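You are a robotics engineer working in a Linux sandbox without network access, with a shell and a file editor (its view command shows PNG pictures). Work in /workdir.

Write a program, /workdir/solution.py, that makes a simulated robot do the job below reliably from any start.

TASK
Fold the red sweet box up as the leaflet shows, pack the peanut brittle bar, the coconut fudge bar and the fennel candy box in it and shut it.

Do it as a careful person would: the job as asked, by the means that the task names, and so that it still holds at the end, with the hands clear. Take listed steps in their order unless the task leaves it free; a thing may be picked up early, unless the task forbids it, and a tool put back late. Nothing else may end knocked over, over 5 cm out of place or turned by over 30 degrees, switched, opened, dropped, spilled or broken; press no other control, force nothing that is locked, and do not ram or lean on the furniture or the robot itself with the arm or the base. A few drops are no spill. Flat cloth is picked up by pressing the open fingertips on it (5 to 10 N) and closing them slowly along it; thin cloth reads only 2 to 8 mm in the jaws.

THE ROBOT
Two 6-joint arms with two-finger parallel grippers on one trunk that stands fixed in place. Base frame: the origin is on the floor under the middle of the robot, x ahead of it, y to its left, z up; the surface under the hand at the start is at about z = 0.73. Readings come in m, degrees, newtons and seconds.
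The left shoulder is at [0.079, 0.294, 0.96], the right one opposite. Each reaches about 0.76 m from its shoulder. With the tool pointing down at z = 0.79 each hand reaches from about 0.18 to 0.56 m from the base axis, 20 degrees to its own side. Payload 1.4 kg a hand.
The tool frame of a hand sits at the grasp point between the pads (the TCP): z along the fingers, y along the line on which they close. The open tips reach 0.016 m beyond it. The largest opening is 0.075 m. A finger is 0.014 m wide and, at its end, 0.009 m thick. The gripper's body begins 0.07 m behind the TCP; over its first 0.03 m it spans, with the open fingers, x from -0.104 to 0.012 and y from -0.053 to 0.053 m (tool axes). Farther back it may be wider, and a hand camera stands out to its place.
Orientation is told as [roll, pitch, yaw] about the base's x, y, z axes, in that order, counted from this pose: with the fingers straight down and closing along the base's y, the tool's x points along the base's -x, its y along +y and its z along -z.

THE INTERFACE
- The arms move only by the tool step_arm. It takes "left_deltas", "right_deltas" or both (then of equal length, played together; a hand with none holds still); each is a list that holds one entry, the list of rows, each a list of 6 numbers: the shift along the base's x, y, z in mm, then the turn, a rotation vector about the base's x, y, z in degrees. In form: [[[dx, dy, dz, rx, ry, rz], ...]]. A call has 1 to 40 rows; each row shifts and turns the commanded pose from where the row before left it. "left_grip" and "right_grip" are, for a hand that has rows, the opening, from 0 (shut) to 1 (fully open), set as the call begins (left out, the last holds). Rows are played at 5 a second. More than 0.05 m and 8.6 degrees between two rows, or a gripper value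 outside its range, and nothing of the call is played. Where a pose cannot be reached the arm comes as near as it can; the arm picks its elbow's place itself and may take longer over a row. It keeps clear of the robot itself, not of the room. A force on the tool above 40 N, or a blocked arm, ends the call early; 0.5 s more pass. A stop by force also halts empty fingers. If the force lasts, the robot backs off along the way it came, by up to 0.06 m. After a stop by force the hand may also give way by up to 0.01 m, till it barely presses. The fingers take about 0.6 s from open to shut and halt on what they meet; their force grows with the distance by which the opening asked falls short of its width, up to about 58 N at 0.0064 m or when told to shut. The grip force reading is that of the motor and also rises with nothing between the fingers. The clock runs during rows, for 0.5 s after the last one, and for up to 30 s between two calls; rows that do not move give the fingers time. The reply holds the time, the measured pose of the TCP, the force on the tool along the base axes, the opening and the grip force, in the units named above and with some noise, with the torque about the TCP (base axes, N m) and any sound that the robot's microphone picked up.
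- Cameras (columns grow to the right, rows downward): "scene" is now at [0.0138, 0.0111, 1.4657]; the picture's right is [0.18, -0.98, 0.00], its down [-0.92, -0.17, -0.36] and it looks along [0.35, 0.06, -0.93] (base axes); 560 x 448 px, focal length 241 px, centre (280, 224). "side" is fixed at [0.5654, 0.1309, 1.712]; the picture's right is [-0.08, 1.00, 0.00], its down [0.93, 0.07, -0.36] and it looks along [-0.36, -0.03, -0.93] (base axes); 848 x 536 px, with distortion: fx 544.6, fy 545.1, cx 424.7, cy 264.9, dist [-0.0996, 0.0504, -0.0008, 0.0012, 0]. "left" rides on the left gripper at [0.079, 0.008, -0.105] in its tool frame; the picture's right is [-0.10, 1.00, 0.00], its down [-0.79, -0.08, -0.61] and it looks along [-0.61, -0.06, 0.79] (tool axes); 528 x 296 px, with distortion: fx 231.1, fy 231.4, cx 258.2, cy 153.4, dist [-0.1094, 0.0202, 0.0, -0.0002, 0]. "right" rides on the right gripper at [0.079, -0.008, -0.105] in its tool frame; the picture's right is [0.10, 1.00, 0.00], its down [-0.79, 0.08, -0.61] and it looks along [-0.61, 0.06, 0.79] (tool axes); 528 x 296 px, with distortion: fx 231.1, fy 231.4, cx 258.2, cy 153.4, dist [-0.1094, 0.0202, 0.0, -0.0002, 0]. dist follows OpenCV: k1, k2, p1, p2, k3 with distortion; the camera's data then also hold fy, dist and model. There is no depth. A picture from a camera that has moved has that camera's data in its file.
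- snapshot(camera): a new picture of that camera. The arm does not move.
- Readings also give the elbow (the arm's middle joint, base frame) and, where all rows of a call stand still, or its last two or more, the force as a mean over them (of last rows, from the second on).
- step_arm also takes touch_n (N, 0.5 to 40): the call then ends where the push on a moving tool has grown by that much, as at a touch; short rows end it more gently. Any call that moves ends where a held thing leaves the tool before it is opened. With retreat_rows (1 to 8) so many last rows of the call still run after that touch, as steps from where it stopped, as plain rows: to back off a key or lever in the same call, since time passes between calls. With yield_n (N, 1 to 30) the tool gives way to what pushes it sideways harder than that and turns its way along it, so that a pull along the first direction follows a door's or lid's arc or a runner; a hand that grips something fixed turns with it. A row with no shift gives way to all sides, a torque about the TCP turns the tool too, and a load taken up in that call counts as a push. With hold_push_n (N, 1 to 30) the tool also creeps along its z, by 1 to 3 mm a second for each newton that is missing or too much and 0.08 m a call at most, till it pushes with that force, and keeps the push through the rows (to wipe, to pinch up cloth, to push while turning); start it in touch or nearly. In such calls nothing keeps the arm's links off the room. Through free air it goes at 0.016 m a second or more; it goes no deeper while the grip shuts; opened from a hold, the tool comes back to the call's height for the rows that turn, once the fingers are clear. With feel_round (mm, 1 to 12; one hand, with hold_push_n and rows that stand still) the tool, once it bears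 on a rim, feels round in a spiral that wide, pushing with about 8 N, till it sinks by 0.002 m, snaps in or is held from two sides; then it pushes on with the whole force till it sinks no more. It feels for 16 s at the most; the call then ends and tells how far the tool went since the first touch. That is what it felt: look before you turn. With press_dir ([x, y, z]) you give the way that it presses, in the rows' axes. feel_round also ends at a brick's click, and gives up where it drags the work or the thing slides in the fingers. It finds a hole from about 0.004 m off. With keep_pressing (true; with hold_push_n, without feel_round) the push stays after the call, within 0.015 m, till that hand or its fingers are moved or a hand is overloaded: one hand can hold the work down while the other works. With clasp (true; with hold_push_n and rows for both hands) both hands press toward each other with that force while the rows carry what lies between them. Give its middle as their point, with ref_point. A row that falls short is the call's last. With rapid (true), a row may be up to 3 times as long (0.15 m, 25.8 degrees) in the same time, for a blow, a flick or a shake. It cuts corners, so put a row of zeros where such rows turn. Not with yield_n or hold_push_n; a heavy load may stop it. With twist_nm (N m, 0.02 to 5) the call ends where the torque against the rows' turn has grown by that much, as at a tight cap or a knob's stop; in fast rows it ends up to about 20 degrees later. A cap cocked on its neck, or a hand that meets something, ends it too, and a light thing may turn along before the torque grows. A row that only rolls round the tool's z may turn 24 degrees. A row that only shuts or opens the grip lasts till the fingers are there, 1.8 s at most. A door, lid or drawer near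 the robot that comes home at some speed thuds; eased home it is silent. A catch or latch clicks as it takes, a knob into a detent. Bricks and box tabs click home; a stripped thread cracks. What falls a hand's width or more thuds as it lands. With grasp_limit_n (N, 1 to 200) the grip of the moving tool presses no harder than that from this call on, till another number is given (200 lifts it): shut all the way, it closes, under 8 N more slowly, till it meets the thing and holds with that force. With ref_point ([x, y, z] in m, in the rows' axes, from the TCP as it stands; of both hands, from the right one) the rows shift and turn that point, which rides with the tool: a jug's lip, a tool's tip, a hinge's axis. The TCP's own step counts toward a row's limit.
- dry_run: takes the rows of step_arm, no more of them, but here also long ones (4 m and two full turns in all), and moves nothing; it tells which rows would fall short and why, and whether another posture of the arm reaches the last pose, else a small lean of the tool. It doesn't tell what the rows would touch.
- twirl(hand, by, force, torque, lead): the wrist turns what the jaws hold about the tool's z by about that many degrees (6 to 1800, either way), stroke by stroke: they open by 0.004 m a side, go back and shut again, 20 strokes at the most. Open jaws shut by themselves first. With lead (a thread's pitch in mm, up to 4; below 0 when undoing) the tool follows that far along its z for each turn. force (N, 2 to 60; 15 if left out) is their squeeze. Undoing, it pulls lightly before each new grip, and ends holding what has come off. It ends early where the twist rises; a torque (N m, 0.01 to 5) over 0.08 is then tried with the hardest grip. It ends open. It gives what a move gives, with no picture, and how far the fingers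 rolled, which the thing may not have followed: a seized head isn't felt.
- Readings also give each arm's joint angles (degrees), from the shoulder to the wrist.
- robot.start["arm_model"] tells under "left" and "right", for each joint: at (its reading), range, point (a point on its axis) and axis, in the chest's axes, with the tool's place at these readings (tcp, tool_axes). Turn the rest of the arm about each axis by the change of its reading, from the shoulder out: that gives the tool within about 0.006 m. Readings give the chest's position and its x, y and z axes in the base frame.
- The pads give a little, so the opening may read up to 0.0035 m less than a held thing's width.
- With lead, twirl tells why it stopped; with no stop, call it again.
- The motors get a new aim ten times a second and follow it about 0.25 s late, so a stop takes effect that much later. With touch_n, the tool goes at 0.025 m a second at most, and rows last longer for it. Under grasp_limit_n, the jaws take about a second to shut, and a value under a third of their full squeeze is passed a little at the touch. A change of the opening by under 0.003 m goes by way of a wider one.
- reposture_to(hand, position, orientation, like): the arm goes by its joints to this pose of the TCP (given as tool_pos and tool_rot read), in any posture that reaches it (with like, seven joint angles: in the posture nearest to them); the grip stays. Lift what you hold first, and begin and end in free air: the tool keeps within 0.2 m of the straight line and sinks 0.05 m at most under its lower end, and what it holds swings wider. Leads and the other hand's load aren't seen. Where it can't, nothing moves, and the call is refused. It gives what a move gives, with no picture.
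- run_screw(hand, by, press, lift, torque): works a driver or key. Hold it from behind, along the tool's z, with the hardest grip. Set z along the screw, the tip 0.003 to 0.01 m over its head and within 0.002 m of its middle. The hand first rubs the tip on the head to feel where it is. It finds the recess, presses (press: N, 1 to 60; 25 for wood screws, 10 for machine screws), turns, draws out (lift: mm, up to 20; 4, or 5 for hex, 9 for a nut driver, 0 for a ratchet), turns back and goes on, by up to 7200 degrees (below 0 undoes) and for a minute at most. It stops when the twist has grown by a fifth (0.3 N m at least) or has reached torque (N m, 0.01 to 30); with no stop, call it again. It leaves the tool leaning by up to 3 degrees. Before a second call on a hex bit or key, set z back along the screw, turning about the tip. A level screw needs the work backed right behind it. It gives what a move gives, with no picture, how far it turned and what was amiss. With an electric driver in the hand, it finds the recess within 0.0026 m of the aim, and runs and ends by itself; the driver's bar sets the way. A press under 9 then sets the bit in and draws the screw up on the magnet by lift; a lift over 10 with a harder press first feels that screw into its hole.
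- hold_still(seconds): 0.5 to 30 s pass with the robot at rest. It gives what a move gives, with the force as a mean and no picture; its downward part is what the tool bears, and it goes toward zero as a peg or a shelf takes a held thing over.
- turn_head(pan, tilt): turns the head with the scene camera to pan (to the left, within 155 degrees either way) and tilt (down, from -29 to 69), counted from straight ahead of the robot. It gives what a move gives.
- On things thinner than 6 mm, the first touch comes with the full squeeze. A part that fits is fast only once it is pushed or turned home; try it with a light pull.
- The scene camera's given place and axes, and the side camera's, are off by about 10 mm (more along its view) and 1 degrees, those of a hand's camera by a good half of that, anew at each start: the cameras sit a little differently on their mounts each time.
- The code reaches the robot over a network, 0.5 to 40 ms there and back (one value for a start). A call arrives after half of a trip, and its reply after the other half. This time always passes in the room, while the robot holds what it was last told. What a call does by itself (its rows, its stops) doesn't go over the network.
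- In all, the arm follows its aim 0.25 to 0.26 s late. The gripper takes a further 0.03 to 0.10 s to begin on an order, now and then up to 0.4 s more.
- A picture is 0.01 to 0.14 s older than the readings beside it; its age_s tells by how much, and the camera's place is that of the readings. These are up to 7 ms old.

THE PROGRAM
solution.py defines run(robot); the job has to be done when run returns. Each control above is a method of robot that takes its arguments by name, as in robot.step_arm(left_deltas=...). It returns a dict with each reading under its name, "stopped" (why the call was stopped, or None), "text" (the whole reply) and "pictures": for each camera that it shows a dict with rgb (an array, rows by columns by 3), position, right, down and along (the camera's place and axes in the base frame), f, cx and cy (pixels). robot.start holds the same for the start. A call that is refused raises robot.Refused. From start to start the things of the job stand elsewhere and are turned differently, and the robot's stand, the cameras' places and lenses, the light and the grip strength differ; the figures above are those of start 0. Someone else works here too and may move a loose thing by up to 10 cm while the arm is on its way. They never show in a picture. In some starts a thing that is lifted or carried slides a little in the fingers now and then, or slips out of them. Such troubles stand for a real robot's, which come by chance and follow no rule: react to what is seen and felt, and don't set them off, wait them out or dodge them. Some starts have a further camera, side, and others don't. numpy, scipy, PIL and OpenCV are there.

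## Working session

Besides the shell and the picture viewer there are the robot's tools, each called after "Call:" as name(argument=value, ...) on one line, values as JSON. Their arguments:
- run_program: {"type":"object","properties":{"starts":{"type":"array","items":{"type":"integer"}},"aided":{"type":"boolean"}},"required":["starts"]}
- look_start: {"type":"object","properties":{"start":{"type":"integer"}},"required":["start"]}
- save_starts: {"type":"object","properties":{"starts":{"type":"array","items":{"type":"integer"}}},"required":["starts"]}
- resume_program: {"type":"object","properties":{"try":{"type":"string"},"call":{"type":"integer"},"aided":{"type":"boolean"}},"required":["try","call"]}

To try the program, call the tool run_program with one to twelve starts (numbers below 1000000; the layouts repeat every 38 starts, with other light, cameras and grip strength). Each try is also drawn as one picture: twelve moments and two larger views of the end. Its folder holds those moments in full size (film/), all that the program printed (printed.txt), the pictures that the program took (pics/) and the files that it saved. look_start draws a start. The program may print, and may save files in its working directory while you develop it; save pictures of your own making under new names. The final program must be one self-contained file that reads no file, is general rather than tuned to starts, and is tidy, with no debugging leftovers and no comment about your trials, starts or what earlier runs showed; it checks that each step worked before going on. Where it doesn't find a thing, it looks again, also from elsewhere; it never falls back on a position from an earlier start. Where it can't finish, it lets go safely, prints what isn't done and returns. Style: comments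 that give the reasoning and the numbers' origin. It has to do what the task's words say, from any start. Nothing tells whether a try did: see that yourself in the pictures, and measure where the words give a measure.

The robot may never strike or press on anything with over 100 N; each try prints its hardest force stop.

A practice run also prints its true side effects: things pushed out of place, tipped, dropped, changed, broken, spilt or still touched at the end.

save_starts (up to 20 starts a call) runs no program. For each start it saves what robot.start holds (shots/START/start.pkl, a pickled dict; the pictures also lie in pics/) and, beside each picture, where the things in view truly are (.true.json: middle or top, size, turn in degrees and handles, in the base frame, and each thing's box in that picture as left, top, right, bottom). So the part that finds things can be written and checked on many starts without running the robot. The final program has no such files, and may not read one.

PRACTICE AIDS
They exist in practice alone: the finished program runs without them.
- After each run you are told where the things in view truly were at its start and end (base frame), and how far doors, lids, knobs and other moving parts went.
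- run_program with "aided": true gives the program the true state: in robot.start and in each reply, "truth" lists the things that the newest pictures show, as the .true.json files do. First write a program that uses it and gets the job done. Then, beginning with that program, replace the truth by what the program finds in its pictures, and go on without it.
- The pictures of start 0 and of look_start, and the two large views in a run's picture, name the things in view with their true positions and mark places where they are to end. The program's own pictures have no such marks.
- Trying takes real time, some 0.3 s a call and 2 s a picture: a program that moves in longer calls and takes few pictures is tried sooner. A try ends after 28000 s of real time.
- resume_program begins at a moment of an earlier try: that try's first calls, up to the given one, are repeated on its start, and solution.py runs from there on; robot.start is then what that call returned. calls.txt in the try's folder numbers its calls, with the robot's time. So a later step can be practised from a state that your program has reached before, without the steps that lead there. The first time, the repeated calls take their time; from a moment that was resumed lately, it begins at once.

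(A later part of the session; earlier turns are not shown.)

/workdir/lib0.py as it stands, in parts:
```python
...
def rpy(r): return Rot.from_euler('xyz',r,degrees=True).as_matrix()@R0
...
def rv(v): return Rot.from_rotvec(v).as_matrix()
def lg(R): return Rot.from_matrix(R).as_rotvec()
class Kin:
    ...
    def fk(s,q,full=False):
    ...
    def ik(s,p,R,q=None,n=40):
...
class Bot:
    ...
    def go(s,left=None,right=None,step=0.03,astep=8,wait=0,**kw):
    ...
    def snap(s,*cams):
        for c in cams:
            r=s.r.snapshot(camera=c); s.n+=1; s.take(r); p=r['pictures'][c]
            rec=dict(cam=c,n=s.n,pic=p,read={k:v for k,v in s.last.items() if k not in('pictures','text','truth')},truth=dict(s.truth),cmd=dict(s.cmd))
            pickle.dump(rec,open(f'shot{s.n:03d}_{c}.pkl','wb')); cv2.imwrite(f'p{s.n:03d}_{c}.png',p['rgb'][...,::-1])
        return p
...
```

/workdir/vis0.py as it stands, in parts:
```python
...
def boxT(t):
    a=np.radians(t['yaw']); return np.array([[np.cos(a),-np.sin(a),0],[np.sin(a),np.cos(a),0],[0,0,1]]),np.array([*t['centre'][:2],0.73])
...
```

```bash
cd /workdir; cat solution.py; cat t2.py; cat t7.py; cat t8.py; cat mont.py; ls runs
```

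```text
import sys; sys.path.insert(0,'/workdir')
from lib0 import *
def run(robot):
    b=Bot(robot,'/workdir/runs/007_start6/state2.pkl'); t=time.time()
    RR=rpy([0,0,0]); RL=rpy([-5,0,0]); tip=(0,0.0375,0.016)
    b.go(left=at((0.408,0.122,0.716),RL,tip),step=.01); b.show('left'); b.ang()
    b.go(left=at((0.408,0.090,0.718),RL,tip),step=.01); b.show('left'); b.ang()
    for i in range(0,8):
        a=np.radians(8*i); b.go(left=at((0.408,0.040+0.050*np.cos(a),0.736+0.055*np.sin(a)),RL,tip),step=.005); b.show('left'); b.ang()
        if i in (0,3,7): b.snap('left')
    b.snap('side');b.save()
    print(time.time()-t)
from vis0 import *
import glob,json
# right half outline, from the tuck flap's middle to the front wall's middle
V=np.array([(60,297.3),(69,294.8),(75.8,288),(78.3,279),(78.3,240),(83.5,238.5),(83.5,231.5),(138.5,212.5),(138.5,175),(124,153.5),(108,137.5),(95,129.5),(84,127),
 (90,122.5),(123,119.5),(145.3,106),(145.3,65.5),(142,62.8),(90,62.8),(93.3,60.3),(159.7,60.3),(159.7,56),(228.5,54),(228.5,-54),(159.7,-56),(159.7,-60.3),(93.3,-60.3),
 (90,-62.8),(142,-62.8),(145.3,-65.5),(145.3,-106),(123,-119.5),(90,-123),(11,-124)],float)
skip={18,19,17,25,26,27,12,4,20,24,5}
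def samples(V):
    P=[];N=[];I=[];W=[]
    for sx in (1,-1):
        U=V*(sx,1)
        segs=[(U[i],U[i+1],i) for i in range(len(U)-1) if i not in skip]+[(U[0]*(0,1),U[0],-1)]
        for a,b,i in segs:
            L=np.linalg.norm(b-a); n=max(1,int(L/4)); 
            for t in (np.arange(n)+.5)/n:
                p=a+(b-a)*t
                if i==22 and 15<abs(p[1])<46: continue
                if L>15 and min(t,1-t)*L<2: continue
                P.append(p);d=(b-a)/L;N.append(sx*np.array([-d[1],d[0]]));I.append(i)
    P=np.array(P)/1000;return np.c_[P,np.full(len(P),.003)],np.c_[N,np.zeros(len(P))],np.array(I)
def red(rgb):
    a=rgb.astype(np.float32); return a[...,0]-1.1*a[...,1]
def measure(c,F,R,p,P,N,rng):
    u=c.proj(P,R,p); T=np.c_[N[:,1],-N[:,0],N[:,2]]; t=c.proj(P+T*1e-3,R,p)-u; n=np.c_[-t[:,1],t[:,0]]; n/=np.linalg.norm(n,axis=1)[:,None]+1e-9
    n*=np.sign(((c.proj(P+N*1e-3,R,p)-u)*n).sum(1))[:,None]
    s=np.arange(-rng-3,rng+3.01,.5); q=u[:,None]+n[:,None]*s[None,:,None]
    pr=cv2.remap(F,q[...,0].astype(np.float32),q[...,1].astype(np.float32),cv2.INTER_LINEAR,borderMode=cv2.BORDER_REPLICATE)
    G=cv2.remap(c.rgb[...,1].astype(np.float32),q[...,0].astype(np.float32),q[...,1].astype(np.float32),cv2.INTER_LINEAR)
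    g=(pr[:,4:-8]-pr[:,8:-4]); ss=s[6:-6]
    a=pr[:,:-12]; b=pr[:,12:]
    sc=np.where((a>15)&(b<0.25*a)&(G[:,12:]>0.8*G[:,:-12]),g/np.maximum(a,15),0)*np.exp(-(ss/rng)**2/2)
    k=sc.argmax(1); i=np.arange(len(k)); kk=np.clip(k,1,len(ss)-2)
    y0,y1,y2=g[i,kk-1],g[i,kk],g[i,kk+1]; off=np.clip(.5*(y0-y2)/np.minimum(y0-2*y1+y2,-1e-6),-1,1)
    m=u+n*(ss[kk]+.5*off)[:,None]
    ok=(sc[i,k]>0.2)&(m[:,0]>4)&(m[:,0]<c.w-5)&(m[:,1]>4)&(m[:,1]<c.h-5)&(((P-p)@R)[:,2]>.02)
    return m,n,ok
def fit(c,R,p,P,N,rngs=(25,20,12,8,4,2,2)):
    F=red(c.rgb)
    for rng in rngs:
        m,n,ok=measure(c,F,R,p,P,N,rng)
        f=lambda x:np.r_[((c.proj(P[ok],R@rv(x[:3]),p+x[3:])-m[ok])*n[ok]).sum(1),x[:3]*rng*3,x[3:]*rng*10]
        r=least_squares(f,np.zeros(6),loss='cauchy',f_scale=max(.4,rng/5),x_scale=.01); R=R@rv(r.x[:3]);p=p+r.x[3:]
    return R,p,ok.sum(),np.median(np.abs(r.fun))
if __name__=='__main__':
    P,N,I=samples(V); out=[]
    for f in sorted(glob.glob('runs/004_start6/shot*_right.pkl'))[:13]+['runs/004_start6/shot037_left.pkl']:
        s=pickle.load(open(f,'rb')); c=Cam(s['pic']); Rb,pb=boxT(s['truth']['red sweet box'])
        R,p,n,e=fit(c,Rb.T@c.R,Rb.T@(c.p-pb),P,N); print(f[-17:],n,round(e,2),np.round((Rb@p+pb-c.p)*1000,1),np.round(np.degrees(lg(Rb@R@c.R.T)),1)); out.append((c,R,p))
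    for s in (1,3,4,5,6,9,10,11,16,22,23):
        c=Cam(pickle.load(open(f'shots/{s}/start.pkl','rb'))['pictures']['scene']); Rb,pb=boxT([t for t in json.load(open(f'shots/{s}/pics/000_scene.true.json'))['things'] if t['name']=='red sweet box'][0])
        R,p,n,e=fit(c,Rb.T@c.R,Rb.T@(c.p-pb),P,N); print(s,n,round(e,2),np.round((Rb@p+pb-c.p)*1000,1),np.round(np.degrees(lg(Rb@R@c.R.T)),1)); out.append((c,R,p))
    pickle.dump(out,open('v/fits.pkl','wb'))
    acc=[]
    for c,R,p in out:
        xs=np.arange(0,240,.25)/1000; ys=np.arange(305,-135,-.25)/1000
        for sx in (1,-1):
            X=np.stack([*np.meshgrid(xs*sx,ys),np.full((len(ys),len(xs)),.003)],-1); uv=c.proj(X,R,p).astype(np.float32)
            im=cv2.remap(c.rgb,uv[...,0],uv[...,1],cv2.INTER_CUBIC).astype(np.float32)
            res=(c.f[0]/np.linalg.norm(X-p,axis=2)/1000)*(p[2]/np.linalg.norm(X-p,axis=2))**.5
            w=cv2.erode((im.max(2)>55).astype(np.uint8),np.ones((3,3)))*.999+.001
            w=w*res**4*(im.max(2)>0)
            acc=[acc[0]+im*w[...,None],acc[1]+w] if acc else [im*w[...,None],w]
    im=np.clip(acc[0]/(acc[1][...,None]+1e-9)*1.7,0,255).astype(np.uint8); np.save('v/avg.npy',im)
    for v in V: cv2.circle(im,(int(v[0]*4),int((305-v[1])*4)),2,(255,255,0),-1)
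    cv2.imwrite('v/a.png',im[...,::-1])
from t2 import *
def mount0(h):
    s=1 if h=='right' else -1
    a=np.array([-.6095,s*.0595,.7905]); r=np.array([s*.0975,.9952,0]); a/=np.linalg.norm(a); r-=a*(a@r); r/=np.linalg.norm(r)
    return np.c_[r,np.cross(a,r),a],np.array([.079,-s*.008,-.1047])
OUT=np.array([(3,2,15),(4,8.6,-14),(6,21,-42)],float); INN=np.array([(2,0,16),(-4,0,14),(-16,0,0),(-28,0,-13),(-50,0,-38)],float)
def fsamp(OUT,INN,w):
    P=[];T=[]
    for sy in (1,-1):
        for L,sg,ns in ((OUT,1,(12,14)),(INN,-1,(3,6,8,10))):
            L=(L/1000+(0,w/2,0))*(1,sy,1)
            for a,b,n in zip(L[:-1],L[1:],ns):
                for t in (np.arange(n)+.5)/n: P.append(a+(b-a)*t);T.append((b-a)/np.linalg.norm(b-a)*sg*sy)
        P.append((np.array([OUT[0,0],1,16])/1000+(0,w/2,0))*(1,sy,1)); T.append((0,1,0))
    return np.array(P),np.array(T,float)
def grad(c):
    a=np.sqrt(c.rgb.astype(np.float32)+4); a=cv2.GaussianBlur(a,(0,0),.8)
    return cv2.Sobel(a,-1,1,0,scale=.125),cv2.Sobel(a,-1,0,1,scale=.125)
def look(G,q,n):
    g=[cv2.remap(x,q[...,0].astype(np.float32),q[...,1].astype(np.float32),cv2.INTER_LINEAR) for x in G]
    d=g[0]*n[:,None,0,None]+g[1]*n[:,None,1,None]
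    return np.maximum(d,0).sum(-1)
def norm2(c,R,p,P,T):
    u=c.proj(P,R,p); t=c.proj(P+T*1e-3,R,p)-u; n=np.c_[t[:,1],-t[:,0]]; return u,n/np.linalg.norm(n,axis=1)[:,None]
def coarse(c,G,R,p,P,T):
    best=(0,p)
    for dz in np.arange(-.018,.0181,.003):
        p1=p+R[:,2]*dz; u,n=norm2(c,R,p1,P,T); Z=((P-p1)@R)[:,2]
        g=np.stack(np.meshgrid(*[np.arange(-.015,.0151,.001)]*2),-1).reshape(-1,2)
        sc=np.sqrt(look(G,u[:,None]-g[None]*c.f/Z[:,None,None],n)).mean(0)
        if sc.max()>best[0]: best=(sc.max(),p1+R[:,:2]@g[sc.argmax()])
    return best[1]
def meas(c,G,R,p,P,T,rng):
    u,n=norm2(c,R,p,P,T); s=np.arange(-rng,rng+.01,.25); g=look(G,u[:,None]+n[:,None]*s[None,:,None],n)
    w=np.maximum(g-.6*g.max(1,keepdims=True),0); k=g.argmax(1)
    w*=np.abs(s[None]-s[k][:,None])<2
    return u+n*((w*s).sum(1)/(w.sum(1)+1e-9))[:,None],n,(g.max(1)>.4)&(k>0)&(k<len(s)-1)
def solve(c,R0,p0,R,p,P,m,n,ok):
    f=lambda x:np.r_[((c.proj(P[ok],R0@rv(x[:3]),p0+x[3:])-m[ok])*n[ok]).sum(1),np.tile(np.r_[x[:3]/.008,x[3:]/.006]*.1,30)]
    r=least_squares(f,np.r_[lg(R0.T@R),p-p0],loss='cauchy',f_scale=.5,x_scale=.01); return R0@rv(r.x[:3]),p0+r.x[3:],np.median(np.abs(r.fun[:-180]))
if __name__=='__main__':
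    D=[]
    for s in range(38):
        d=pickle.load(open(f'shots/{s}/start.pkl','rb'))
        for h in ('left','right'):
            c=Cam(d['pictures'][h]); D.append(dict(c=c,G=grad(c),h=h,w=.075,R=mount0(h)[0],p=mount0(h)[1]))
    # start from hand-read pixels of one picture
    s=pickle.load(open('runs/004_start6/shot023_right.pkl','rb')); c=Cam(s['pic']); R,p=mount0('right'); p=p+(0,.004,0)
    ims=[]
    for it,rng in enumerate((6,5,4,3,3,2.5,2.5,2.5,2.5,2.5)):
        P,T=fsamp(OUT,INN,.075)
        for d in D:
            if it in (0,2): d['p']=coarse(d['c'],d['G'],*mount0(d['h']),P,T); d['R']=mount0(d['h'])[0]
            d['m']=meas(d['c'],d['G'],d['R'],d['p'],P,T,rng); d['R'],d['p'],d['e']=solve(d['c'],*mount0(d['h']),d['R'],d['p'],P,*d['m'])
        wm=np.mean([lg(d['R']@mount0(d['h'])[0].T) for d in D],0)*(0,1,0); Q=rv(-wm)
        mean=np.mean([Q@d['p']-mount0(d['h'])[1] for d in D],0)*(1,0,1)
        for d in D: d['R']=Q@d['R']; d['p']=Q@d['p']-mean
        dp=np.array([d['p']-mount0(d['h'])[1] for d in D])
        def unpack(x):
            A=np.r_[OUT,INN].copy(); A[:,:2]=x.reshape(-1,2); return A[:3],A[3:]
        x0=np.r_[OUT,INN][:,:2].ravel()
        def f(x):
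            P,_=fsamp(*unpack(x),.075)
            return np.concatenate([((d['c'].proj(P,d['R'],d['p'])-d['m'][0])*d['m'][1]).sum(1)[d['m'][2]] for d in D]+[(x-x0)*.3])
        OUT,INN=unpack(least_squares(f,x0,loss='soft_l1',f_scale=.5,max_nfev=12).x); print(np.degrees(wm))
        print(it,np.median([d['e'] for d in D]),max(d['e'] for d in D),mean*1000,dp.std(0)*1000,np.degrees(np.std([lg(mount0(d['h'])[0].T@d['R']) for d in D],0))); print(np.round(OUT,1).tolist(),np.round(INN,1).tolist())
    P,T=fsamp(OUT,INN,.075)
    for d in D[10:18]:
        im=cv2.resize(np.clip(d['c'].rgb*1.8,0,255).astype(np.uint8),None,fx=2,fy=2)
        for u in d['c'].proj(P,d['R'],d['p']): cv2.circle(im,tuple(int(v) for v in (u+.5)*2),1,(255,255,0),-1)
        ims.append(im[200:,150:900])
    cv2.imwrite('v/a.png',np.vstack([np.hstack(ims[i:i+2]) for i in range(0,8,2)])[...,::-1])
    print(np.round((D[12]['p']-mount0('left')[1])*1000,1),np.round((D[13]['p']-mount0('right')[1])*1000,1))
from t7 import *
OUT=np.array([(4.2,3.3,15),(6.4,6.8,-14),(6,19.1,-42)]); INN=np.array([(2,0.1,15.1),(-5.2,-.3,14),(-18.7,0,0),(-30.4,.8,-13),(-52.2,2.1,-38)])
def fit_mount(c,h,w=.075):
    P,T=fsamp(OUT,INN,w); k=T[:,1]!=1; P=P[k];T=T[k]; G=grad(c); R,p0=mount0(h); p=coarse(c,G,R,p0,P,T)
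    for rng in (4,3,2.5): R,p,e=solve(c,*mount0(h),R,p,P,*meas(c,G,R,p,P,T,rng))
    return R,p
def boxT2(tr):
    t=tr['red sweet box']; c=np.array(t['centre'][:2]); a=np.radians(t['yaw'])
    G={'back wall':(0,91.5),'front wall':(0,-91.4),'left inner wall':(-197.1,0),'right inner wall':(197.1,0),'left outer wall':(-126,0),'right outer wall':(126,0),'left wall top':(-161.8,0),'right wall top':(161.8,0),'red sweet box':(0,0),'lid':(0,181.3),'right front ear':(116.3,-90.1),'left front ear':(-116.3,-90.1),'right back ear':(116.3,90.1),'left back ear':(-116.3,90.1)}
    A=np.array([complex(*G[k])/1000 for k in G if k in tr and abs(tr[k].get('now',0))<2]);B=np.array([complex(*tr[k]['centre'][:2]) for k in G if k in tr and abs(tr[k].get('now',0))<2])
    z=((A-A.mean()).conj()*(B-B.mean())).sum(); z/=abs(z); c=B.mean()-z*A.mean()
    return rv([0,0,np.angle(z)]),np.array([c.real,c.imag,.73])
if __name__=='__main__':
    d=pickle.load(open('shots/6/start.pkl','rb')); P,N,I=samples(V)
    for h,fs in (('right',sorted(glob.glob('runs/004_start6/shot*_right.pkl'))[:13]+sorted(glob.glob('runs/006_start6/shot*_right.pkl'))),('left',['runs/004_start6/shot037_left.pkl','runs/007_start6/shot002_left.pkl']+sorted(glob.glob('runs/008_start6/shot*_left.pkl'))+['runs/005_start6/shot012_left.pkl'])):
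        K=Kin(d['arm_model'][h]); Rm,pm=fit_mount(Cam(d['pictures'][h]),h); print(pm-mount0(h)[1])
        for f in fs:
            s=pickle.load(open(f,'rb')); c=Cam(s['pic']); Rb,pb=boxT2(s['truth']); r=s['read']
            R,p,n,e=fit(c,Rb.T@c.R,Rb.T@(c.p-pb),P,N); Rt=Rb@R@Rm.T; pt=Rb@p+pb-Rt@pm
            q=np.radians(np.array(r[h+'_joint angles'])[[0,1,3,4,5,6]]); q=K.ik(np.array(r[h+'_tool_pos']),rpy(r[h+'_tool_rot']),q)[0]
            K.rng[3]*=1.2; q1=K.ik(pt,Rt,q)[0]; K.rng[3]/=1.2
            print(f[5:8],f[-13:-10],n,np.round(np.degrees(q)),'dq',np.round(np.degrees(q1-q),2),'dp',np.round((pt-r[h+'_tool_pos'])*1000,1),np.round(np.degrees(lg(Rt@rpy(r[h+'_tool_rot']).T)),1),'Fz',r[h+'_force'][2])
import sys
from PIL import Image, ImageDraw
def mont(files,out,cols=3,scale=1.0,rot=False):
    ims=[Image.open(f).convert('RGB') for f in files]
    if rot: ims=[i.rotate(180) for i in ims]
    ims=[i.resize((int(i.width*scale),int(i.height*scale)),Image.LANCZOS) for i in ims]
    w=max(i.width for i in ims);h=max(i.height for i in ims)
    rows=(len(ims)+cols-1)//cols
    W=Image.new('RGB',(w*cols,h*rows))
    for k,i in enumerate(ims):
        ImageDraw.Draw(i).text((3,3),files[k].split('/')[-1],fill=(255,255,0))
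        W.paste(i,((k%cols)*w,(k//cols)*h))
    W.save(out)
if __name__=='__main__':
    out,cols,scale,rot=sys.argv[1:5]
    mont(sys.argv[5:],out,int(cols),float(scale),rot=='1')
003_start0
004_start6
005_start6
006_start6
007_start6
008_start6
```

View /workdir/start0/pics/000_side.png

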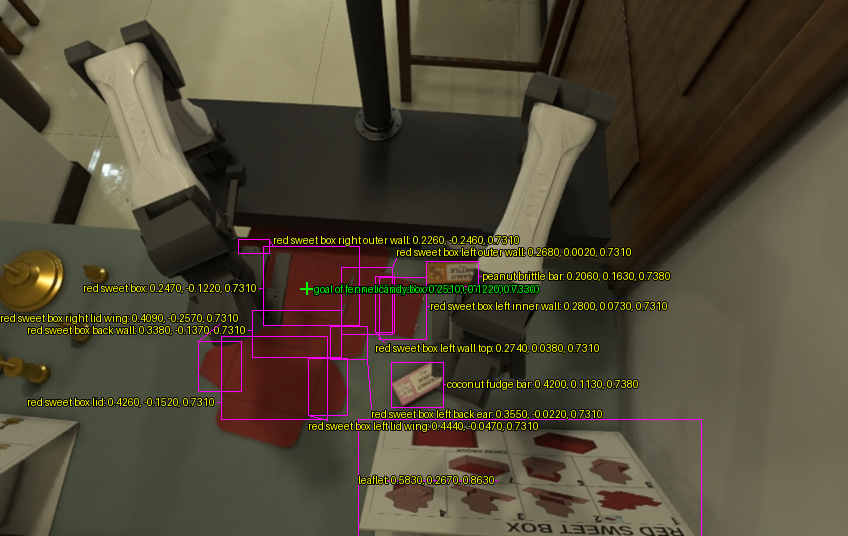

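```bash
cd /workdir; ls v runs/008_start6 runs/007_start6 shots/6 shots/6/pics; cat runs/008_start6/printed.txt; cat shots/6/pics/000_side.true.json | head -c 3500
```

```text
runs/007_start6:
calls.txt
film
film.png
p002_left.png
p007_left.png
p008_side.png
p013_left.png
p014_side.png
pics
printed.txt
shot002_left.pkl
shot007_left.pkl
shot008_side.pkl
shot013_left.pkl
shot014_side.pkl
solution.py
state14.pkl
state2.pkl

runs/008_start6:
calls.txt
film
film.png
p006_left.png
p010_left.png
p015_left.png
p016_side.png
pics
printed.txt
shot006_left.pkl
shot010_left.pkl
shot015_left.pkl
shot016_side.pkl
solution.py
state16.pkl

shots/6:
pics
start.pkl

shots/6/pics:
000_left.json
000_left.png
000_left.true.json
000_right.json
000_right.png
000_right.true.json
000_scene.json
000_scene.png
000_scene.true.json
000_side.json
000_side.png
000_side.true.json

v:
a.png
avg.npy
b.png
fits.pkl
m0.png
m1.png
s0.png
s1.png
3  left t 4.2 cmd [0.408  0.086  0.7352] d [ 3.2 -0.3 11.4] [ 0.2 -0.7  0.1] dq [ 0.  -1.4 -0.4  1.3  0.6  0. ] F [-1.3, 0.0, 5.2] w 0.0752 0.1
    {} box [0.402, -0.125, 0.731] -92.0 0
4  left t 5.5 cmd [0.408  0.054  0.7372] d [ 2.6 10.6 10.4] [ 1.3 -0.4  0.3] dq [-0.9 -1.8  0.7  1.5  1.3 -0.6] F [-3.2, 4.7, 4.3] w 0.0752 0.2
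    {} box [0.402, -0.125, 0.731] -92.0 0
5  left t 6.9 cmd [0.408  0.054  0.7552] d [-2.2  5.  -4.5] [ 0.8  0.3 -0. ] dq [-0.2  0.2  0.8 -0.3  0.6 -0.2] F [-0.2, 0.5, -1.3] w 0.0753 0.1
    {} box [0.402, -0.125, 0.731] -92.0 0
7  left t 7.9 cmd [0.408  0.0536 0.7629] d [-3.   5.4 -8.2] [ 1.1  0.8 -0. ] dq [-0.2  0.9  0.5 -0.1  0.5 -0.2] F [-2.2, 1.1, -1.3] w 0.0753 0.1
    {} box [0.402, -0.125, 0.731] -92.0 0
8  left t 8.8 cmd [0.408  0.0521 0.7704] d [-3.2  6.2 -8.8] [1.1 0.8 0.1] dq [-0.3  0.9  0.7 -0.3  0.5 -0.3] F [-2.0, 1.3, -1.4] w 0.0753 0.1
    {} box [0.402, -0.125, 0.731] -92.0 0
9  left t 9.8 cmd [0.408  0.0497 0.7776] d [-3.   6.6 -9.5] [1.1 0.8 0.1] dq [-0.3  0.9  0.9 -0.5  0.5 -0.3] F [0.7, 0.7, -1.8] w 0.0753 0.0
    {} box [0.402, -0.125, 0.731] -92.0 0
11  left t 10.8 cmd [0.408  0.0464 0.7844] d [-2.6  5.6 -9.7] [ 1.   0.8 -0. ] dq [-0.3  0.9  0.8 -0.4  0.5 -0.3] F [-0.8, 0.7, -1.6] w 0.0753 0.0
    {} box [0.402, -0.125, 0.731] -92.0 0
12  left t 11.8 cmd [0.408  0.0423 0.7906] d [-3.4  5.9 -9.9] [ 1.1  0.8 -0. ] dq [-0.2  0.8  0.9 -0.4  0.4 -0.2] F [-2.7, 2.5, -0.2] w 0.0753 0.0
    {} box [0.402, -0.125, 0.731] -92.0 0
13  left t 12.7 cmd [0.408  0.0375 0.7961] d [-2.9  5.6 -8.6] [1.  0.7 0.1] dq [-0.2  0.6  1.  -0.4  0.4 -0.2] F [-1.9, 1.9, -3.0] w 0.0753 0.0
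    {} box [0.402, -0.125, 0.731] -92.0 0
14  left t 13.7 cmd [0.408  0.032  0.8008] d [-1.   5.4 -5.7] [ 0.7  0.4 -0. ] dq [-0.4  0.4  0.8 -0.3  0.4 -0.4] F [-1.7, 2.1, -1.7] w 0.0753 0.1
    {} box [0.402, -0.125, 0.731] -92.0 0
checkpoint 16
19.784712076187134
{"time_s": 0.0, "things": [{"name": "red sweet box", "centre": [0.402, -0.125, 0.731], "size": [0.186, 0.118, 0.003], "yaw": -92.0, "tilt": 0, "foot_top_z": [0.73, 0.733], "box": [414, 334, 591, 420]}, {"name": "peanut brittle bar", "centre": [0.309, 0.16, 0.738], "size": [0.105, 0.042, 0.016], "yaw": -101.0, "tilt": 0, "foot_top_z": [0.73, 0.746], "box": [318, 284, 357, 320]}, {"name": "red sweet box inside", "top": [0.406, -0.125, 0.733], "size": [0.142, 0.091], "yaw": -92.0}, {"name": "coconut fudge bar", "centre": [0.414, 0.204, 0.738], "size": [0.09, 0.044, 0.017], "yaw": -159.0, "tilt": 0, "foot_top_z": [0.73, 0.747], "box": [362, 270, 422, 298]}, {"name": "fennel candy box", "centre": [0.538, 0.208, 0.739], "size": [0.07, 0.046, 0.018], "yaw": 126.0, "tilt": 0, "foot_top_z": [0.73, 0.748], "box": [436, 261, 487, 285]}, {"name": "red sweet box front wall", "centre": [0.311, -0.121, 0.731], "moves": "turns", "axis": [0.04, 1.0, 0.0], "pivot": [0.343, -0.123, 0.731], "now": 0.0, "shut_open": [90.0, 0.0], "box": [364, 349, 488, 433]}, {"name": "red sweet box left inner wall", "centre": [0.41, 0.072, 0.731], "handles": [[0.41, 0.097, 0.731]], "moves": "turns", "axis": [1.0, -0.04, 0.0], "pivot": [0.408, 0.04, 0.731], "now": 0.0, "shut_open": [90.0, 0.0], "box": [382, 302, 472, 328]}, {"name": "red sweet box right front ear", "centre": [0.308, -0.237, 0.731], "handles": [[0.311, -0.258, 0.731]], "moves": "turns", "axis": [-1.0, 0.04, 0.0], "pivot": [0.307, -0.211, 0.731], "now": -0.0, "shut_open": [90.0, 0.0],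 "box": [428, 418, 512, 459]}, {"name": "red sweet box left wall top", "centre": [0.408, 0.037, 0.731], "moves": "turns", "axis": [1.0, -0.04, 0.0], "pivot": [0.408, 0.033, 0.731], "now": 0.0, "shut_open": [90.0, 0.0], "box": [396, 316, 475, 329]}, {"name": "red sweet box left front ear", "centre": [0.316, -0.005, 0.731], "handles": [[0.321, 0.015, 0.731]], "moves": "turns", "axis": [1.0, -0.04, 0.0], "pivot": [0.313, -0.031, 0.731], "now": -0.0, "shut_open": [90.0, 0.0], "box": [360, 334, 413, 357]}, {"name": "red sweet box left outer wall", "centre": [0.407, 0.001, 0.731], "moves": "turns", "axis": [1.0, -0.04, 0.0], "pivot": [0.406, -0.031, 0.731], "now": -0.0, "shut_open": [90.0, 0.0], "box": [395, 317, 501, 349]}, {"name": "red sweet box right outer wall", "centre": [0.398, -0.251, 0.731], "moves": "turns", "axis": [-1.0, 0.04, 0.0], "pivot": [0.399, -0.218, 0.731], "now": -0.0, "shut_open": [90.0, 0.0], "box": [489, 396, 635, 455]}, {"name": "red sweet box right wall top", "centre": [0.396, -0.286, 0.731], "moves": "turns", "axis": [-1.0, 0.04, 0.0], "pivot": [0.396, -0.283, 0.731], "now": 0.0, "shut_open": [90.0, 0.0], "box": [528, 426, 634, 458]}, {"name": "red sweet box back wall", "centre": [0.494, -0.128, 0.731], "moves": "turns", "axis": [-0.04, -1.0, 0.0], "pivot": [0.461, -0.127, 0.731], "now": -0.0, "shut_open": [90.0, 0.0], "box": [503, 327, 639, 397]}, {"name": "red sweet box right inner wall", "centre": [0.395, -0.322, 0.731], "handles": [[0.394, -0.346, 0.731]], "moves": "turns", "axis": [-1.0, 0.04, 0.0], "pivot": [0.396, -0.29, 0.731], "now": 0.0, "shut_open": [90.0, 0.0], "box": [532, 428, 681, 497]}, {"name": "red sweet box right back ear", "centre": [0.488, -0.244, 0.731], "handles": [[0.483, -0.265, 0.731]], "moves": "turns", "axis": [-1.0, 0.04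, 0.0], "pivot": [0.491, -0.218, 0.731], "now": 0.0, "shut_open": [90.0, 0.0], "box": [591, 384, 660, 419]}]}
```

```bash
cd /workdir; ls runs/004_start6 | head -80; python3 -c "
import numpy as np,cv2
im=np.load('v/avg.npy'); cv2.imwrite('v/a.png',cv2.resize(im,None,fx=.55,fy=.55)[...,::-1])"
```

```text
calls.txt
film
film.png
p003_right.png
p005_right.png
p007_right.png
p009_right.png
p011_right.png
p013_right.png
p015_right.png
p017_right.png
p019_right.png
p021_right.png
p023_right.png
p025_right.png
p027_right.png
p029_right.png
p031_right.png
p033_right.png
p035_right.png
p037_left.png
p038_side.png
p040_left.png
p041_right.png
p043_left.png
p044_right.png
p046_left.png
p047_side.png
pics
printed.txt
shot003_right.pkl
shot005_right.pkl
shot007_right.pkl
shot009_right.pkl
shot011_right.pkl
shot013_right.pkl
shot015_right.pkl
shot017_right.pkl
shot019_right.pkl
shot021_right.pkl
shot023_right.pkl
shot025_right.pkl
shot027_right.pkl
shot029_right.pkl
shot031_right.pkl
shot033_right.pkl
shot035_right.pkl
shot037_left.pkl
shot038_side.pkl
shot040_left.pkl
shot041_right.pkl
shot043_left.pkl
shot044_right.pkl
shot046_left.pkl
shot047_side.pkl
solution.py
```

View /workdir/v/a.png

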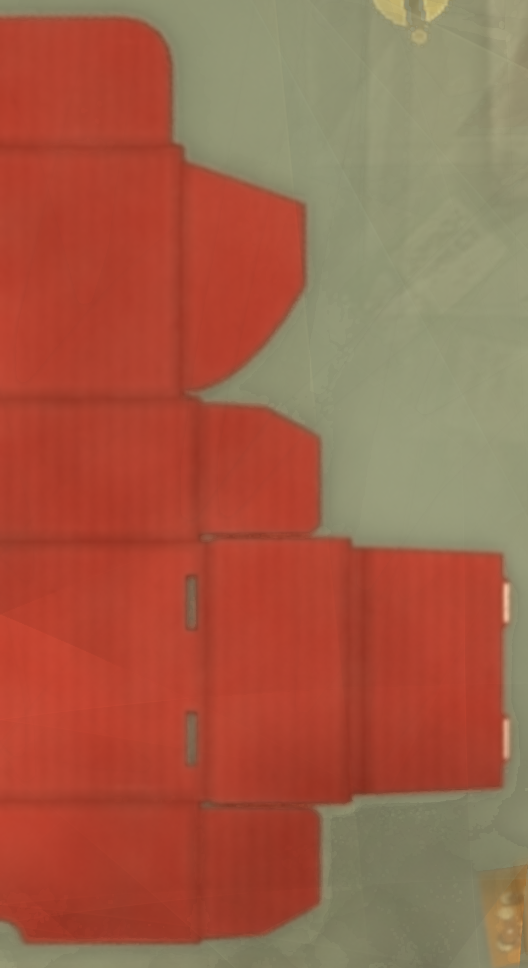

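View /workdir/runs/008_start6/p016_side.png

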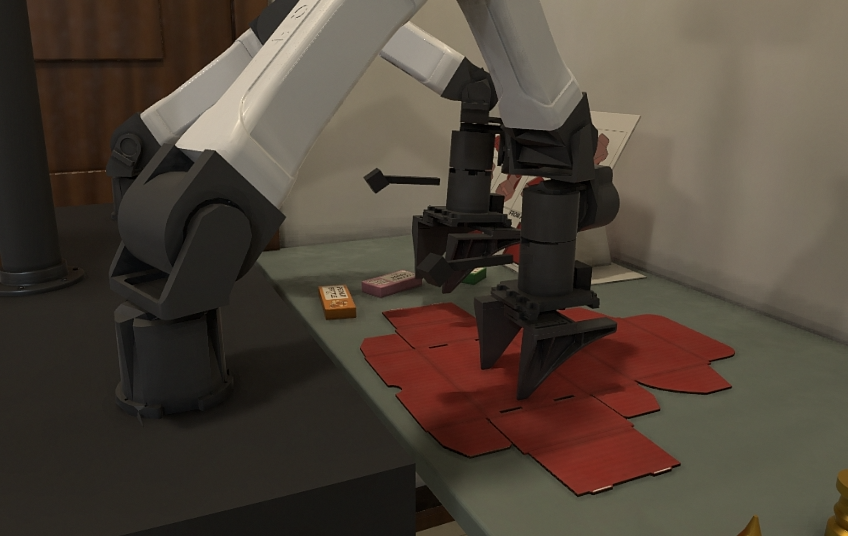

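```bash
cd /workdir; cat > t9.py <<'E'
from vis0 import *
import json,glob
d=pickle.load(open('shots/6/start.pkl','rb'))
for h in ('left','right'):
    K=Kin(d['arm_model'][h]); print(np.degrees(K.rng).T); p,R,A,P=K.fk(np.zeros(6),True); print(p,R,A,P,sep='\n')
for s in range(38):
    T={}
    for f in glob.glob(f'shots/{s}/pics/*.true.json'):
        for t in json.load(open(f))['things']: T[t['name']]=t
    b=T['red sweet box']; print(s,b['centre'][:2],b['yaw'],[(T[k]['centre'][:2],T[k]['yaw']) if k in T else None for k in ('peanut brittle bar','coconut fudge bar','fennel candy box','leaflet')])
E
python3 t9.py
```

```text
[[-148.  -88.    2.  -88.    2. -118.]
 [ 173.  118.  175.   88.  178.  118.]]
[0.0641 0.1337 1.543 ]
[[ 1.      0.0001  0.0001]
 [ 0.0001 -0.     -1.    ]
 [-0.0001  1.     -0.    ]]
[[ 0.      0.     -1.    ]
 [-0.0001  1.      0.    ]
 [-0.0001  1.      0.    ]
 [-0.0001  1.     -0.    ]
 [-1.     -0.0001  0.0001]
 [-0.0001  1.      0.0001]]
[[ 0.06    0.3     0.9191]
 [ 0.08    0.2999  0.96  ]
 [ 0.08    0.3     1.224 ]
 [ 0.02    0.3     1.469 ]
 [-0.0195  0.3001  1.543 ]
 [ 0.0201  0.2647  1.543 ]]
[[-148.  -88.    2.  -88.    2. -118.]
 [ 173.  118.  175.   88.  178.  118.]]
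[ 0.0639 -0.1337  1.543 ]
[[ 1.      0.0001 -0.0001]
 [ 0.0001  0.      1.    ]
 [ 0.0001 -1.      0.    ]]
[[ 0.      0.      1.    ]
 [-0.0001  1.      0.    ]
 [-0.0001  1.      0.    ]
 [-0.0001  1.      0.    ]
 [ 1.      0.0001  0.    ]
 [-0.0001  1.      0.    ]]
[[ 0.06   -0.3     0.9191]
 [ 0.08   -0.3     0.96  ]
 [ 0.0799 -0.3     1.224 ]
 [ 0.0199 -0.2999  1.469 ]
 [-0.0196 -0.3     1.543 ]
 [ 0.0199 -0.2647  1.543 ]]
0 [0.247, -0.122] -100.0 [([0.206, 0.163], -84.0), ([0.42, 0.113], -56.0), ([0.379, 0.225], -71.0), ([0.583, 0.267], -88.0)]
1 [0.456, -0.069] -76.0 [([0.261, 0.199], -105.0), ([0.339, 0.389], -101.0), ([0.439, 0.285], -140.0), None]
2 [0.505, -0.052] 159.0 [([0.349, 0.366], -34.0), ([0.272, 0.193], -114.0), ([0.436, 0.214], -57.0), None]
3 [0.414, -0.085] -94.0 [([0.222, 0.152], 72.0), ([0.377, 0.342], -89.0), ([0.375, 0.215], -135.0), None]
4 [0.403, -0.138] -89.0 [([0.308, 0.374], -29.0), ([0.289, 0.129], -121.0), ([0.478, 0.231], 145.0), ([0.653, 0.242], -88.0)]
5 [0.512, -0.105] 142.0 [([0.492, 0.216], -2.0), ([0.337, 0.238], -100.0), ([0.318, 0.126], 65.0), None]
6 [0.402, -0.125] -92.0 [([0.309, 0.16], -101.0), ([0.414, 0.204], -159.0), ([0.538, 0.208], 126.0), None]
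7 [0.343, -0.135] -91.0 [([0.203, 0.191], -147.0), ([0.346, 0.244], 168.0), ([0.417, 0.146], 170.0), None]
8 [0.321, -0.199] -71.0 [([0.262, 0.305], -120.0), ([0.265, 0.11], -81.0), ([0.393, 0.089], -32.0), ([0.632, 0.225], -93.0)]
9 [0.312, -0.024] -103.0 [([0.349, 0.37], -179.0), ([0.375, 0.249], 128.0), ([0.477, 0.155], 179.0), None]
10 [0.431, -0.156] -144.0 [([0.542, 0.28], 39.0), ([0.462, 0.151], 154.0), ([0.372, 0.057], -1.0), None]
11 [0.453, -0.064] -142.0 [([0.55, 0.183], -80.0), ([0.39, 0.297], 84.0), ([0.354, 0.189], 141.0), None]
12 [0.436, 0.049] -121.0 [([0.407, 0.45], 22.0), ([0.398, 0.278], 0.0), ([0.527, 0.331], 124.0), None]
13 [0.435, -0.162] -104.0 [([0.354, 0.42], 77.0), ([0.488, 0.166], 13.0), ([0.345, 0.15], 67.0), None]
14 [0.41, -0.115] -84.0 [([0.358, 0.211], 171.0), ([0.449, 0.366], 180.0), ([0.485, 0.216], 179.0), None]
15 [0.394, -0.178] -111.0 [([0.336, 0.118], -60.0), ([0.312, 0.346], -136.0), ([0.424, 0.242], 156.0), None]
16 [0.456, 0.156] -46.0 [([0.291, 0.381], -171.0), ([0.228, 0.497], 135.0), ([0.454, 0.404], -91.0), ([0.451, 0.634], -47.0)]
17 [0.245, -0.218] -114.0 [([0.264, 0.109], 169.0), ([0.261, 0.292], -45.0), ([0.369, 0.167], -100.0), ([0.594, 0.259], -91.0)]
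18 [0.356, -0.171] -120.0 [([0.268, 0.302], -105.0), ([0.267, 0.169], 51.0), ([0.382, 0.156], 67.0), ([0.57, 0.258], -96.0)]
19 [0.317, -0.093] -103.0 [([0.324, 0.267], 98.0), ([0.315, 0.374], 20.0), ([0.46, 0.127], 134.0), ([0.631, 0.262], -95.0)]
20 [0.444, -0.146] -87.0 [([0.378, 0.353], 159.0), ([0.24, 0.274], 48.0), ([0.28, 0.082], 91.0), ([0.639, 0.305], -90.0)]
21 [0.3, -0.134] -103.0 [([0.227, 0.296], -37.0), ([0.391, 0.133], 146.0), ([0.354, 0.319], 103.0), None]
22 [0.444, 0.16] -60.0 [([0.255, 0.281], 128.0), ([0.234, 0.476], 177.0), ([0.427, 0.433], -23.0), ([0.475, 0.637], -44.0)]
23 [0.423, -0.038] 140.0 [([0.302, 0.228], 75.0), ([0.418, 0.206], -140.0), ([0.541, 0.126], 113.0), None]
24 [0.355, -0.199] -99.0 [([0.247, 0.108], 180.0), ([0.408, 0.137], -114.0), ([0.3, 0.302], -102.0), None]
25 [0.342, -0.135] -98.0 [([0.292, 0.246], 41.0), ([0.424, 0.168], -54.0), ([0.529, 0.174], 152.0), ([0.689, 0.255], -90.0)]
26 [0.446, -0.172] -117.0 [([0.496, 0.246], 90.0), ([0.623, 0.054], -163.0), ([0.385, 0.083], 30.0), None]
27 [0.411, -0.138] -109.0 [([0.473, 0.325], -18.0), ([0.377, 0.281], -87.0), ([0.525, 0.228], -170.0), None]
28 [0.311, -0.212] 145.0 [([0.482, 0.038], 17.0), ([0.561, 0.132], 156.0), ([0.566, -0.027], 131.0), None]
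29 [0.422, -0.118] -94.0 [([0.376, 0.279], -89.0), ([0.517, 0.198], -96.0), ([0.589, 0.071], 132.0), None]
30 [0.321, -0.125] -105.0 [([0.39, 0.217], 142.0), ([0.514, 0.274], -136.0), ([0.498, 0.118], 114.0), None]
31 [0.321, -0.17] -142.0 [([0.554, -0.147], 176.0), ([0.441, 0.083], 27.0), ([0.644, 0.014], -79.0), None]
32 [0.33, -0.122] -118.0 [([0.329, 0.147], 38.0), ([0.455, 0.272], -111.0), ([0.442, 0.161], 31.0), None]
33 [0.365, -0.169] -90.0 [([0.238, 0.175], 135.0), ([0.355, 0.248], 115.0), ([0.454, 0.126], -75.0), None]
34 [0.357, -0.248] -130.0 [([0.554, 0.152], 41.0), ([0.472, 0.006], 157.0), ([0.643, 0.044], 167.0), None]
35 [0.249, -0.147] -88.0 [([0.268, 0.307], 127.0), ([0.386, 0.229], 60.0), ([0.346, 0.09], -142.0), None]
36 [0.453, -0.186] -111.0 [([0.4, 0.227], 3.0), ([0.508, 0.149], -158.0), ([0.574, 0.288], 82.0), None]
37 [0.399, -0.08] -84.0 [([0.466, 0.299], -151.0), ([0.385, 0.192], 8.0), ([0.536, 0.144], 111.0), None]
```

```bash
cd /workdir; cat > solution.py <<'E'
import sys; sys.path.insert(0,'/workdir')
from vis0 import *
def run(robot):
    b=Bot(robot); rng=np.random.default_rng(1)
    Rb,pb=boxT(b.truth['red sweet box'])
    home={'left':((0.25,0.33,0.93),rpy([0,0,0])),'right':((0.25,-0.38,0.93),rpy([0,0,0]))}
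    b.go(left=home['left'],step=.04)
    for h in ('right','left'):
        K=b.kin[h]; n=0; tries=0
        while n<24 and tries<20000:
            tries+=1
            R=rv([0,0,np.radians(rng.uniform(-100,100))])@rpy([rng.uniform(-30,30),rng.uniform(-25,35),0])
            look=R@np.array([-.61,0,.79])
            if look[2]>-.55: continue
            tgt=pb+Rb@np.array([rng.uniform(-.1,.1),rng.uniform(-.05,.12),0])
            hz=rng.uniform(.17,.27); cam=tgt-look*hz/-look[2]; p=cam-R@np.array([.079,0,-.105])
            if p[2]<.79 or p[0]<.24 or p[0]>.5 or p[1]>.1: continue
            p0,Ra=b.cmd[h]; w=lg(R@Ra.T); q=b.q(h); ok=np.linalg.norm(w)<1.6
            for t in np.linspace(0,1,7):
                if not ok: break
                q,e=K.ik(p0+(p-p0)*t,rv(w*t)@Ra,q,15); ok=e<1e-3 and (t<.9 or (q>K.rng[:,0]+.06).all() and (q<K.rng[:,1]-.06).all() and q[2]>.6)
            if not ok: continue
            b.go(**{h:(p,R)},step=.04,wait=2); b.snap(h); n+=1
        b.go(**{h:home[h]},step=.04)
E
```

```text
(no output)
```

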